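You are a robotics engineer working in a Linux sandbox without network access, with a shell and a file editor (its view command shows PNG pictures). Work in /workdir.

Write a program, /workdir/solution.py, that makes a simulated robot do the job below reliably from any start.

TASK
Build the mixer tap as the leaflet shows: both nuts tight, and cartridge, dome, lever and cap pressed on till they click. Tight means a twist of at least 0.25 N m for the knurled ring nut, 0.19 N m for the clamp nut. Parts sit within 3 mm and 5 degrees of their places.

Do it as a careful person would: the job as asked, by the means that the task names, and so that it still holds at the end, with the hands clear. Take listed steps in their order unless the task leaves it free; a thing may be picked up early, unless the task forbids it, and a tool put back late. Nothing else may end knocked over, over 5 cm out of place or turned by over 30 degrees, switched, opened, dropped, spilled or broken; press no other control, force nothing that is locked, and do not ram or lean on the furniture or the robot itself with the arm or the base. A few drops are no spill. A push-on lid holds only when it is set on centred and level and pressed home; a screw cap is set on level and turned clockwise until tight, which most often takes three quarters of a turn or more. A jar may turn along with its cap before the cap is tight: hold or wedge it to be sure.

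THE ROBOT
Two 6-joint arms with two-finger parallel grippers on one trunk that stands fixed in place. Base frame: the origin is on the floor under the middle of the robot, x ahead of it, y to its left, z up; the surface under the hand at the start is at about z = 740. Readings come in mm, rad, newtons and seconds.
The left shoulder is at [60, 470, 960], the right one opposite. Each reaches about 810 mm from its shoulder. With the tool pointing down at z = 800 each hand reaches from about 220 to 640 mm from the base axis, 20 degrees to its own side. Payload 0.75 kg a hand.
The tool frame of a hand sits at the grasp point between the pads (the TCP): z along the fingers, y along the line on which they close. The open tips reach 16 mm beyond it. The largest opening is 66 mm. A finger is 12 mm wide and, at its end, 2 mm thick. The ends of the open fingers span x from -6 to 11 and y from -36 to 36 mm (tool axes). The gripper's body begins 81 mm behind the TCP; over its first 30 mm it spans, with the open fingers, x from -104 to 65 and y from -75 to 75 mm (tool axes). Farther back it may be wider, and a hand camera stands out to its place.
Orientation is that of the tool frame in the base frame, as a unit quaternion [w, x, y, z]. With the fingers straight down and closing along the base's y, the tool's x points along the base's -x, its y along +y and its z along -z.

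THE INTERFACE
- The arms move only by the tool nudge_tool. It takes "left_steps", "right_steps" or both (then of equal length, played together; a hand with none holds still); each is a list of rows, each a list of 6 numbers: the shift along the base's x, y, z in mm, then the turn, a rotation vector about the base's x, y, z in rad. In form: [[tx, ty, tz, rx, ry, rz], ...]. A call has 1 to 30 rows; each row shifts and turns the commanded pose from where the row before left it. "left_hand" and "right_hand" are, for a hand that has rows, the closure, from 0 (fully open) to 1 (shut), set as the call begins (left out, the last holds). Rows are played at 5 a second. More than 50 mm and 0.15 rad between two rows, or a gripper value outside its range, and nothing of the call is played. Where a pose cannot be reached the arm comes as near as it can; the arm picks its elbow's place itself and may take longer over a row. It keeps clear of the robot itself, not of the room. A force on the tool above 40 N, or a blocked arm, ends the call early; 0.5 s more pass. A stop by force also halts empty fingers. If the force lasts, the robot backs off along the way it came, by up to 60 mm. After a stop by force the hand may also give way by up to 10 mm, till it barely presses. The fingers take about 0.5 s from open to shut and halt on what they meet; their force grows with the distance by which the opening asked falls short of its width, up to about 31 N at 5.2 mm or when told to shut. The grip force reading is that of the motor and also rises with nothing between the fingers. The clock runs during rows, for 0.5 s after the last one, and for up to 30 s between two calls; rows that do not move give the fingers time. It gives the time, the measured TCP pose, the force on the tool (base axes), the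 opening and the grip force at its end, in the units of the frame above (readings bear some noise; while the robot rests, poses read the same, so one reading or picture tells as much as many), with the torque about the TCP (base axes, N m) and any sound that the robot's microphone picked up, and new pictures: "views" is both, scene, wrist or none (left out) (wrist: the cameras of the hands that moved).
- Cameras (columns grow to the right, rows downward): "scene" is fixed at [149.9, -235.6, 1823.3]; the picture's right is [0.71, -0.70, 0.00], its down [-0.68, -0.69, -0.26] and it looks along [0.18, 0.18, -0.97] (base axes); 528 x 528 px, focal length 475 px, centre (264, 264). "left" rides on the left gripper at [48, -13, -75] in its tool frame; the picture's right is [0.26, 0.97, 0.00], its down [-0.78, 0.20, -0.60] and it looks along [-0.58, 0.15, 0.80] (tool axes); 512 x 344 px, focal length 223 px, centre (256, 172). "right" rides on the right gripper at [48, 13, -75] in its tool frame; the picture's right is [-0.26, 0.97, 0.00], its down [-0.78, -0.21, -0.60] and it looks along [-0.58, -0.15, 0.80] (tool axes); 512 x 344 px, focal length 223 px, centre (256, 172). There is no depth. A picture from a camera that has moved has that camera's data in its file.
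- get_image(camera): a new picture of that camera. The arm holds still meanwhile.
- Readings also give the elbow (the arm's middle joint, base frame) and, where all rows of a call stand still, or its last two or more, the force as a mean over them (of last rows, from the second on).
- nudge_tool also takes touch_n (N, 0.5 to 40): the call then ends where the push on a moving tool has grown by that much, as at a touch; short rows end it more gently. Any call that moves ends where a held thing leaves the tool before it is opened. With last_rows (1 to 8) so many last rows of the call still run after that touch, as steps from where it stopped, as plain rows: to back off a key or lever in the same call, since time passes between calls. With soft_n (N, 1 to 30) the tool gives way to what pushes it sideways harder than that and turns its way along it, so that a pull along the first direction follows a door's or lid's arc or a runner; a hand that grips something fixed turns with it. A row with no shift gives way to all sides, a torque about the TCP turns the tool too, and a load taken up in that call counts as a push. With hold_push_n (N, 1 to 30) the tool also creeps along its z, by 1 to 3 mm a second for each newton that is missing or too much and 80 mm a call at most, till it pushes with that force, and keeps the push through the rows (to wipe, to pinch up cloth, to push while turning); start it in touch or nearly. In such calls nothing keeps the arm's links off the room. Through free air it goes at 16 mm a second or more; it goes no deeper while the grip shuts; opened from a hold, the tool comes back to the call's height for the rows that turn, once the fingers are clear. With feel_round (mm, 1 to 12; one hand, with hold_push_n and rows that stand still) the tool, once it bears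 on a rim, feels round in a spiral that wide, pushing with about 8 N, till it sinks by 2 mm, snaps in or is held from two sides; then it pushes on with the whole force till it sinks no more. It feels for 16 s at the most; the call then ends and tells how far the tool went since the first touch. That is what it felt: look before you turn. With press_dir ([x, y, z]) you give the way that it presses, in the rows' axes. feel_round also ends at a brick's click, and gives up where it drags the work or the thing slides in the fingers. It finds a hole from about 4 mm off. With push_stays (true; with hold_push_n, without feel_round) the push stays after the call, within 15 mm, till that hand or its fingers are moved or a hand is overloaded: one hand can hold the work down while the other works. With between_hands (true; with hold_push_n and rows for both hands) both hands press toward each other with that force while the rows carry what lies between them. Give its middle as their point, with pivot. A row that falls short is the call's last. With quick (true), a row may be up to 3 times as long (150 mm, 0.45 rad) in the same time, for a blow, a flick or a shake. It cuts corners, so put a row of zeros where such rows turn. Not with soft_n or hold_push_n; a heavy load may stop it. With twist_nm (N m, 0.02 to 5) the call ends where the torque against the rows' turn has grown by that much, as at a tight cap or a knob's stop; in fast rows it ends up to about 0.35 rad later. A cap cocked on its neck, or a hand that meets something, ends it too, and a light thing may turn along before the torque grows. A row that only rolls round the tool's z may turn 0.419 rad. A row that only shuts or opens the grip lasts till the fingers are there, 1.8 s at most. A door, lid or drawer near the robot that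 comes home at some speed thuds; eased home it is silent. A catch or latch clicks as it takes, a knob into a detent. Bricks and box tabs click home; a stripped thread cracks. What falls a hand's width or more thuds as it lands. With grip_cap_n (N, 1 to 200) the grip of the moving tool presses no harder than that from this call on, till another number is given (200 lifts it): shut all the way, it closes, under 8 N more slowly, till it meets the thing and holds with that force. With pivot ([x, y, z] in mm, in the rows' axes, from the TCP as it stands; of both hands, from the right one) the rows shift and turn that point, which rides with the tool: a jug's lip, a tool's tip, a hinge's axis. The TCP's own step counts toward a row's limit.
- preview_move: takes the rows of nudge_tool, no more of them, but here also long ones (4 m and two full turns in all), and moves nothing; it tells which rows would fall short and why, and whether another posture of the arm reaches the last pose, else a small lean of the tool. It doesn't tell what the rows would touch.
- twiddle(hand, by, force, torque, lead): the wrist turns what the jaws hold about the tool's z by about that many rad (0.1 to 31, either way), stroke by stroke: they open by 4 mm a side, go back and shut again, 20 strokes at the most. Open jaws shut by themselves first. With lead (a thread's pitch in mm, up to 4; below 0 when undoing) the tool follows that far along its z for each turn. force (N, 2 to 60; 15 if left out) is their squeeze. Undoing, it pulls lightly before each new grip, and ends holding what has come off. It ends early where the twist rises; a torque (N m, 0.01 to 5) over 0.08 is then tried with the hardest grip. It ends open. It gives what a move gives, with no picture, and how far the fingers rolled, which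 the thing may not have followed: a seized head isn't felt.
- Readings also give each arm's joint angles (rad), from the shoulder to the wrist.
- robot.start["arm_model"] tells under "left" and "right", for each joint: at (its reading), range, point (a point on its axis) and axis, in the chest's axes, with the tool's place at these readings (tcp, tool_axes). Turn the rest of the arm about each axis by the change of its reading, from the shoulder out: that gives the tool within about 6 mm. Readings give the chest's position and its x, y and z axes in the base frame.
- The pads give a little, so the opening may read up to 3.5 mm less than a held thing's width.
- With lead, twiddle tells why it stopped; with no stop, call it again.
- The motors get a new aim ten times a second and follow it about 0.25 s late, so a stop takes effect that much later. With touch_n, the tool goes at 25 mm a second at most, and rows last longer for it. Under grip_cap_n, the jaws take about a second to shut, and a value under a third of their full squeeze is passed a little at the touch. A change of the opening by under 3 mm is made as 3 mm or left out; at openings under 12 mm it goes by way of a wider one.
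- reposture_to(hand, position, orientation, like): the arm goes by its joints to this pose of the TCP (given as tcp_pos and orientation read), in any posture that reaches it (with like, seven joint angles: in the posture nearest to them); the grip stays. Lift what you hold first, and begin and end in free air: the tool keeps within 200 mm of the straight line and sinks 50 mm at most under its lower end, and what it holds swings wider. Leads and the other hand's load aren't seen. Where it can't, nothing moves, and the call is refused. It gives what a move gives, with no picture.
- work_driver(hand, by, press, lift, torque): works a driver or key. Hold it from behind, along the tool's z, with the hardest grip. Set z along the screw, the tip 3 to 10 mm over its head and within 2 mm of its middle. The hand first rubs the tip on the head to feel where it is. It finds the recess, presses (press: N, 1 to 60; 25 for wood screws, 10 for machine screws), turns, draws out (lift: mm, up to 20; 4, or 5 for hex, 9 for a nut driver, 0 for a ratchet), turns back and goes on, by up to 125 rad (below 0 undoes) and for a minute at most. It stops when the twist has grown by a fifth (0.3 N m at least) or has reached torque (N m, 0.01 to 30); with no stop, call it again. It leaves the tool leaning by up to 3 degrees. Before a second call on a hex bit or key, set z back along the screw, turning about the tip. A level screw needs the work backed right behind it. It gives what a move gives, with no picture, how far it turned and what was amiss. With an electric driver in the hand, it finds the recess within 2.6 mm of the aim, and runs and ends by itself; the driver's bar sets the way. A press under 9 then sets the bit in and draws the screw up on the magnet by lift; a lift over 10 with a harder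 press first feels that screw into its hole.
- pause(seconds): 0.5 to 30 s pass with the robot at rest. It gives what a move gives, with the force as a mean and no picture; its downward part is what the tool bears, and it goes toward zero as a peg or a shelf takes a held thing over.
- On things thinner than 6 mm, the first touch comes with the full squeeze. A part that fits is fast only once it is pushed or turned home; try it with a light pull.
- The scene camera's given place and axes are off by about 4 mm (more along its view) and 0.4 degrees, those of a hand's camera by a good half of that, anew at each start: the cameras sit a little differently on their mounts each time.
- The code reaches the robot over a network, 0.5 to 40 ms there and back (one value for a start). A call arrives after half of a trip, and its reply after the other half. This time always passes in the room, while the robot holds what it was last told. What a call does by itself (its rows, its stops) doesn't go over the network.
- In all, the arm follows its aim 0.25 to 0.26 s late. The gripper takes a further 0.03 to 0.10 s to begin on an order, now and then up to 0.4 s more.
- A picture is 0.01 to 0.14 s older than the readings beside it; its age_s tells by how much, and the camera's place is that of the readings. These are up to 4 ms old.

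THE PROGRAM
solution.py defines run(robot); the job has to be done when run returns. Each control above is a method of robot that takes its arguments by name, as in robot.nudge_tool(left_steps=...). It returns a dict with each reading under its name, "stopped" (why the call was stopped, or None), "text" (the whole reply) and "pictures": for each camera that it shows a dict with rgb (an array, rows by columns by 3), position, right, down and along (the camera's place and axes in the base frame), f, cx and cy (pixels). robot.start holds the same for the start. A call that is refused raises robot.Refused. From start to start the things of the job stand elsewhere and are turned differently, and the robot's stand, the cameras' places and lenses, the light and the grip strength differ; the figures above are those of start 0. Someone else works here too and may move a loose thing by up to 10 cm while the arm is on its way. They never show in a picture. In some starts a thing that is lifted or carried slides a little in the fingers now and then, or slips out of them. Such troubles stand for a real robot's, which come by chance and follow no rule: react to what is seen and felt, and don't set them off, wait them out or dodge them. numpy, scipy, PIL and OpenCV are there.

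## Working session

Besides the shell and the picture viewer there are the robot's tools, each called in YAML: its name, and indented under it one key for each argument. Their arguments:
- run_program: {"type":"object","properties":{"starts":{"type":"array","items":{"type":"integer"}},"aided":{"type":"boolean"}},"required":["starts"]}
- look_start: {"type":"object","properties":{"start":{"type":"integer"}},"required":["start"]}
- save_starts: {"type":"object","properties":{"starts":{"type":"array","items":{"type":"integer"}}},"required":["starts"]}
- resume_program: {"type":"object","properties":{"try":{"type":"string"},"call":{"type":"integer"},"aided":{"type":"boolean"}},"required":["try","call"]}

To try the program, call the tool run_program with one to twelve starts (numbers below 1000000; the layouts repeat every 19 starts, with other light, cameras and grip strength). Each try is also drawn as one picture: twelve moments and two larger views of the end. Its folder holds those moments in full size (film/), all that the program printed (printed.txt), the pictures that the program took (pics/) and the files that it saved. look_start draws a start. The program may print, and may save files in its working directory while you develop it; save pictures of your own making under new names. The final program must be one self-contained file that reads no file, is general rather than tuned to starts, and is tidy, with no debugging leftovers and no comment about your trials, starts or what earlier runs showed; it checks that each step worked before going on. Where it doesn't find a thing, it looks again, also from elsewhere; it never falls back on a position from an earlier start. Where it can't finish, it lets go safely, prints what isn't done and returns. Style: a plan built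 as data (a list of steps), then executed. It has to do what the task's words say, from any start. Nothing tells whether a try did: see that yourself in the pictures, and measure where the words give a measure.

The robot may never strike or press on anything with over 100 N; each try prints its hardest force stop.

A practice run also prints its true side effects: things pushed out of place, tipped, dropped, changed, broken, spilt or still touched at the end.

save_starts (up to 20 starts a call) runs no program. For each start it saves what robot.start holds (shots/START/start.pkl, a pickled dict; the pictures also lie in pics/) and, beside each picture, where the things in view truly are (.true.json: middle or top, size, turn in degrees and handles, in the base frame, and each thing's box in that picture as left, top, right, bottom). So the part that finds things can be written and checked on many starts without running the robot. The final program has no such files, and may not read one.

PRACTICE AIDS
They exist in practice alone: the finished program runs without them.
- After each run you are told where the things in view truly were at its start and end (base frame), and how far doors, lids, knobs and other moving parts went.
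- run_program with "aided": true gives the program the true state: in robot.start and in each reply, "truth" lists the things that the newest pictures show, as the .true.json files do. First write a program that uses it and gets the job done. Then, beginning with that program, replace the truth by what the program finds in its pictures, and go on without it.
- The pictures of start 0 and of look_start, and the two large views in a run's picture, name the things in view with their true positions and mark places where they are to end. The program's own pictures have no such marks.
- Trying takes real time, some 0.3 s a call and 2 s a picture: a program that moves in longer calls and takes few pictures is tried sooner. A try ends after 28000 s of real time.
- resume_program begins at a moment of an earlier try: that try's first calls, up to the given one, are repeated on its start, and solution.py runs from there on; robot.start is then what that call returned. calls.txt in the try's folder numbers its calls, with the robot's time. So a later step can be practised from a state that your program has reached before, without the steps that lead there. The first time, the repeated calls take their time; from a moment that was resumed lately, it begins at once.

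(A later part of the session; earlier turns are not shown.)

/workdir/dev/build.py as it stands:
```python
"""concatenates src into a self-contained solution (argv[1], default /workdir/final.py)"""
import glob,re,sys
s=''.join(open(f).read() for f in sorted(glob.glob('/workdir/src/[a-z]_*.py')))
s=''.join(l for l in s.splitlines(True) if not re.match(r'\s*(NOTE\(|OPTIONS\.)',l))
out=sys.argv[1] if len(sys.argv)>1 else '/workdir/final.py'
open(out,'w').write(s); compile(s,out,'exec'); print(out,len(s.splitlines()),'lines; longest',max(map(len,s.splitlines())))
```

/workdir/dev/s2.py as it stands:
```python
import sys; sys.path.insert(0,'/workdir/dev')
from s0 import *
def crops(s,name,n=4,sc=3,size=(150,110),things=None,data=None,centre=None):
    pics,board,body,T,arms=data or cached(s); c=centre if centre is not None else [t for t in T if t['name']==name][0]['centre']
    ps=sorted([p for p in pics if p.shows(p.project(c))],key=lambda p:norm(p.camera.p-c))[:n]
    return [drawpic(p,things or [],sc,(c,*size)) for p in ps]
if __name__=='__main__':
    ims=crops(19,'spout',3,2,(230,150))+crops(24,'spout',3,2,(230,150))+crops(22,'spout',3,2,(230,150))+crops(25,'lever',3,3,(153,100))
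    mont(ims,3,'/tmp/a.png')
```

View /tmp/a.png

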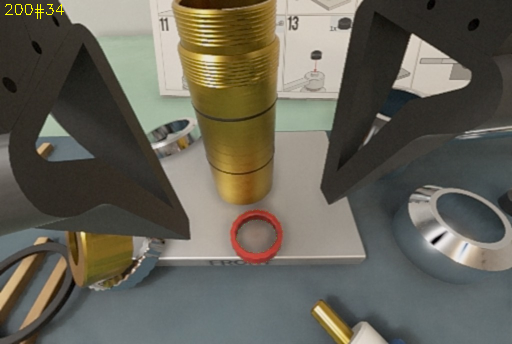

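```bash
cd /workdir && ls && ls src dev && export OMP_NUM_THREADS=1 OPENBLAS_NUM_THREADS=1 && python3 dev/build.py /workdir/solution.py && python3 -c "import solution; print('ok')" && wc -l solution.py && awk 'length>140' solution.py | wc -l; python3 -m pyflakes solution.py 2>&1 | head; cat dev/all.sh
```

```text
dev
final.py
pics
runs
shots
solution.py
src
start0
tr.py
dev:
__pycache__
all.sh
b0.py
ba.py
br.py
br2.py
build.py
cal0.py
cal1.py
cal2.py
callno.py
ed.py
g0.py
geo0.py
h.py
ih.py
k0.py
k1.py
k10.py
k11.py
k12.py
k13.py
k14.py
k2.py
k3.py
k4.py
k5.py
k6.py
k7.py
k8.py
k9.py
lg.py
lib0.py
mont.py
n.py
p.py
plot.py
rf.py
s0.py
s1.py
s2.py
s3.py
s4.py
s5.py
s6.py
src.py
st.py
stub.py
sv.py
tr.py
v0.py
x.py

src:
a_base.py
b_shapes.py
c_models.py
d_vision.py
e_kin.py
f_fit.py
g_arm.py
h_space.py
i_find.py
j_grasp.py
k_bench.py
l_build.py
/workdir/solution.py 2382 lines; longest 140
ok
2382 solution.py
0
python3.13: No module named pyflakes
# usage: all.sh script starts...
export OMP_NUM_THREADS=1 OPENBLAS_NUM_THREADS=1; sc=$1; shift; A=();B=();k=0
for s in "$@"; do if ((k%2)); then A+=($s); else B+=($s); fi; k=$((k+1)); done
python3 /workdir/dev/$sc ${A[@]} > /tmp/o2 2>&1 & python3 /workdir/dev/$sc ${B[@]} 2>&1; wait; cat /tmp/o2
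```

```bash
cd /workdir && export OMP_NUM_THREADS=1 OPENBLAS_NUM_THREADS=1 && timeout 300 bash dev/all.sh s3.py 19 20 2>&1 | tail -40; cp -r src /tmp/src_062; cp solution.py /tmp/solution_062.py
```

```text
Traceback (most recent call last):
  File "/workdir/dev/s3.py", line 33, in <module>
    t0=time.process_time(); (pics,board,body,T,arms),haze,leaf,free=prep(s); t1=time.process_time()
                                                                    ~~~~^^^
  File "/workdir/dev/s3.py", line 9, in prep
    tone=board_tone(ps,board)
         ^^^^^^^^^^
NameError: name 'board_tone' is not defined
Traceback (most recent call last):
  File "/workdir/dev/s3.py", line 33, in <module>
    t0=time.process_time(); (pics,board,body,T,arms),haze,leaf,free=prep(s); t1=time.process_time()
                                                                    ~~~~^^^
  File "/workdir/dev/s3.py", line 9, in prep
    tone=board_tone(ps,board)
         ^^^^^^^^^^
NameError: name 'board_tone' is not defined
```

```bash
cd /workdir && diff /tmp/src_060/i_find.py src/i_find.py; diff /tmp/src_060/k_bench.py src/k_bench.py
```

```text
128a129,147
> def distinct_stances(name):
>     """The stances of a part that look different: for each its name, its pose, and the turns about z that look different."""
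>     for stance, rest in stances(name).items():
>         if not (stance == "on its other side" and name not in POINTED or stance == "upside down" and name in RINGS):
>             stride = min(15, 700 / SHAPES[name].radius) if name in POINTED or "side" in stance else 360
>             yield stance, rest, np.array([about(Z, yaw) for yaw in np.arange(0, 360, stride)])
> 
> 
> def best_apart(name, poses, scores, count):
>     """Of many poses of a part, the best few that differ from each other."""
>     shape = SHAPES[name]
>     marks = np.array([pose([shape.centre, shape.centre + 45 * Z] + [-shape.radius * X] * (name in POINTED)) for pose in poses])
>     for _ in range(count):
>         best = scores.argmax()
>         if scores[best] > 0.06:
>             yield poses[best]
>         scores[norm(marks - marks[best]).max(1) < max(12, shape.radius / 3)] = 0
> 
> 
134,137c153,154
<     for stance, rest in stances(name).items():
<         if stance == "on its other side" and name not in POINTED or stance == "upside down" and name in RINGS:
<             continue
<         wires, spins = shape.wires[skyline(shape, rest.R, colour)], name in POINTED or "side" in stance
---
>     for stance, rest, turns in distinct_stances(name):
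>         wires = shape.wires[skyline(shape, rest.R, colour)]
139d155
<         turns = np.array([about(Z, yaw) for yaw in np.arange(0, 360, min(15, 700 / shape.radius) if spins else 360)])
141c157
<         which, where = np.unravel_index(np.argsort(-scores, None)[:200 if spins else 2000], scores.shape)
---
>         which, where = np.unravel_index(np.argsort(-scores, None)[:200 if len(turns) > 1 else 2000], scores.shape)
145,151c161,162
<         scores = haze.rate(colour, shape, wires, poses)
<         marks = np.array([pose([shape.centre, shape.centre + 45 * Z] + [-shape.radius * X] * (name in POINTED)) for pose in poses])
<         for _ in range(2 + (stance == "upright") * (1 + 2 * (colour == PALE))):
<             best = scores.argmax()
<             if scores[best] > 0.06:
<                 yield poses[best]
<             scores[norm(marks - marks[best]).max(1) < max(12, shape.radius / 3)] = 0
---
>         count = 2 + (stance == "upright") * (1 + 2 * (colour == PALE))
>         yield from best_apart(name, poses, haze.rate(colour, shape, wires, poses), count)
290a302,317
> 
> 
> def find_on_plate(name, pictures, ground, known):
>     """Seeks a part on the tap's plate, or leaning on it, where only its outline shows. Returns it in a list, or none."""
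>     shape, options = SHAPES[name], []
>     for _, rest, turns in distinct_stances(name):
>         stride, tips = (4, (14, 14, 7, 7, 3.5)) if len(turns) == 1 else (8, ())
>         places, poses, scores = known[1].pose(grid(steps(-84, 84, stride), steps(-100, 100, stride), [0])), [], []
>         for R in turns:
>             poses += come_to_rest(shape, places, [R @ rest.R] * len(places), ground, tips)
>             scores += list(sharpness(shape, poses[-len(places):], pictures, stride / 2.5))
>         for pose in best_apart(name, poses, np.multiply(scores, [pose(shape.centre)[2] < 810 for pose in poses]), 12):
>             thing = Thing(name, shape, pose)
>             options.append((*examine(thing, pictures, ground, known[:2]), thing))
>     OPTIONS.extend(options)
>     return assign([option for option in options if option[0] > 0.45], [name], known[1:])
149c149
<         """Looks for a part again: about the place where it was, then everywhere. Returns it in a list, or none."""
---
>         """Looks for a part again: where it was, then everywhere, then on the plate. Returns it in a list, or none."""
163c163,167
<         return []
---
>         pictures = self.look_round(self.body.pose.p)
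>         found = find_on_plate(name, pictures, self.ground, self.known) if pictures else []
>         self.loose += found
>         NOTE("searched the plate", name, [(t.centre, angle(t.pose.z, Z)) for t in found])
>         return found
```

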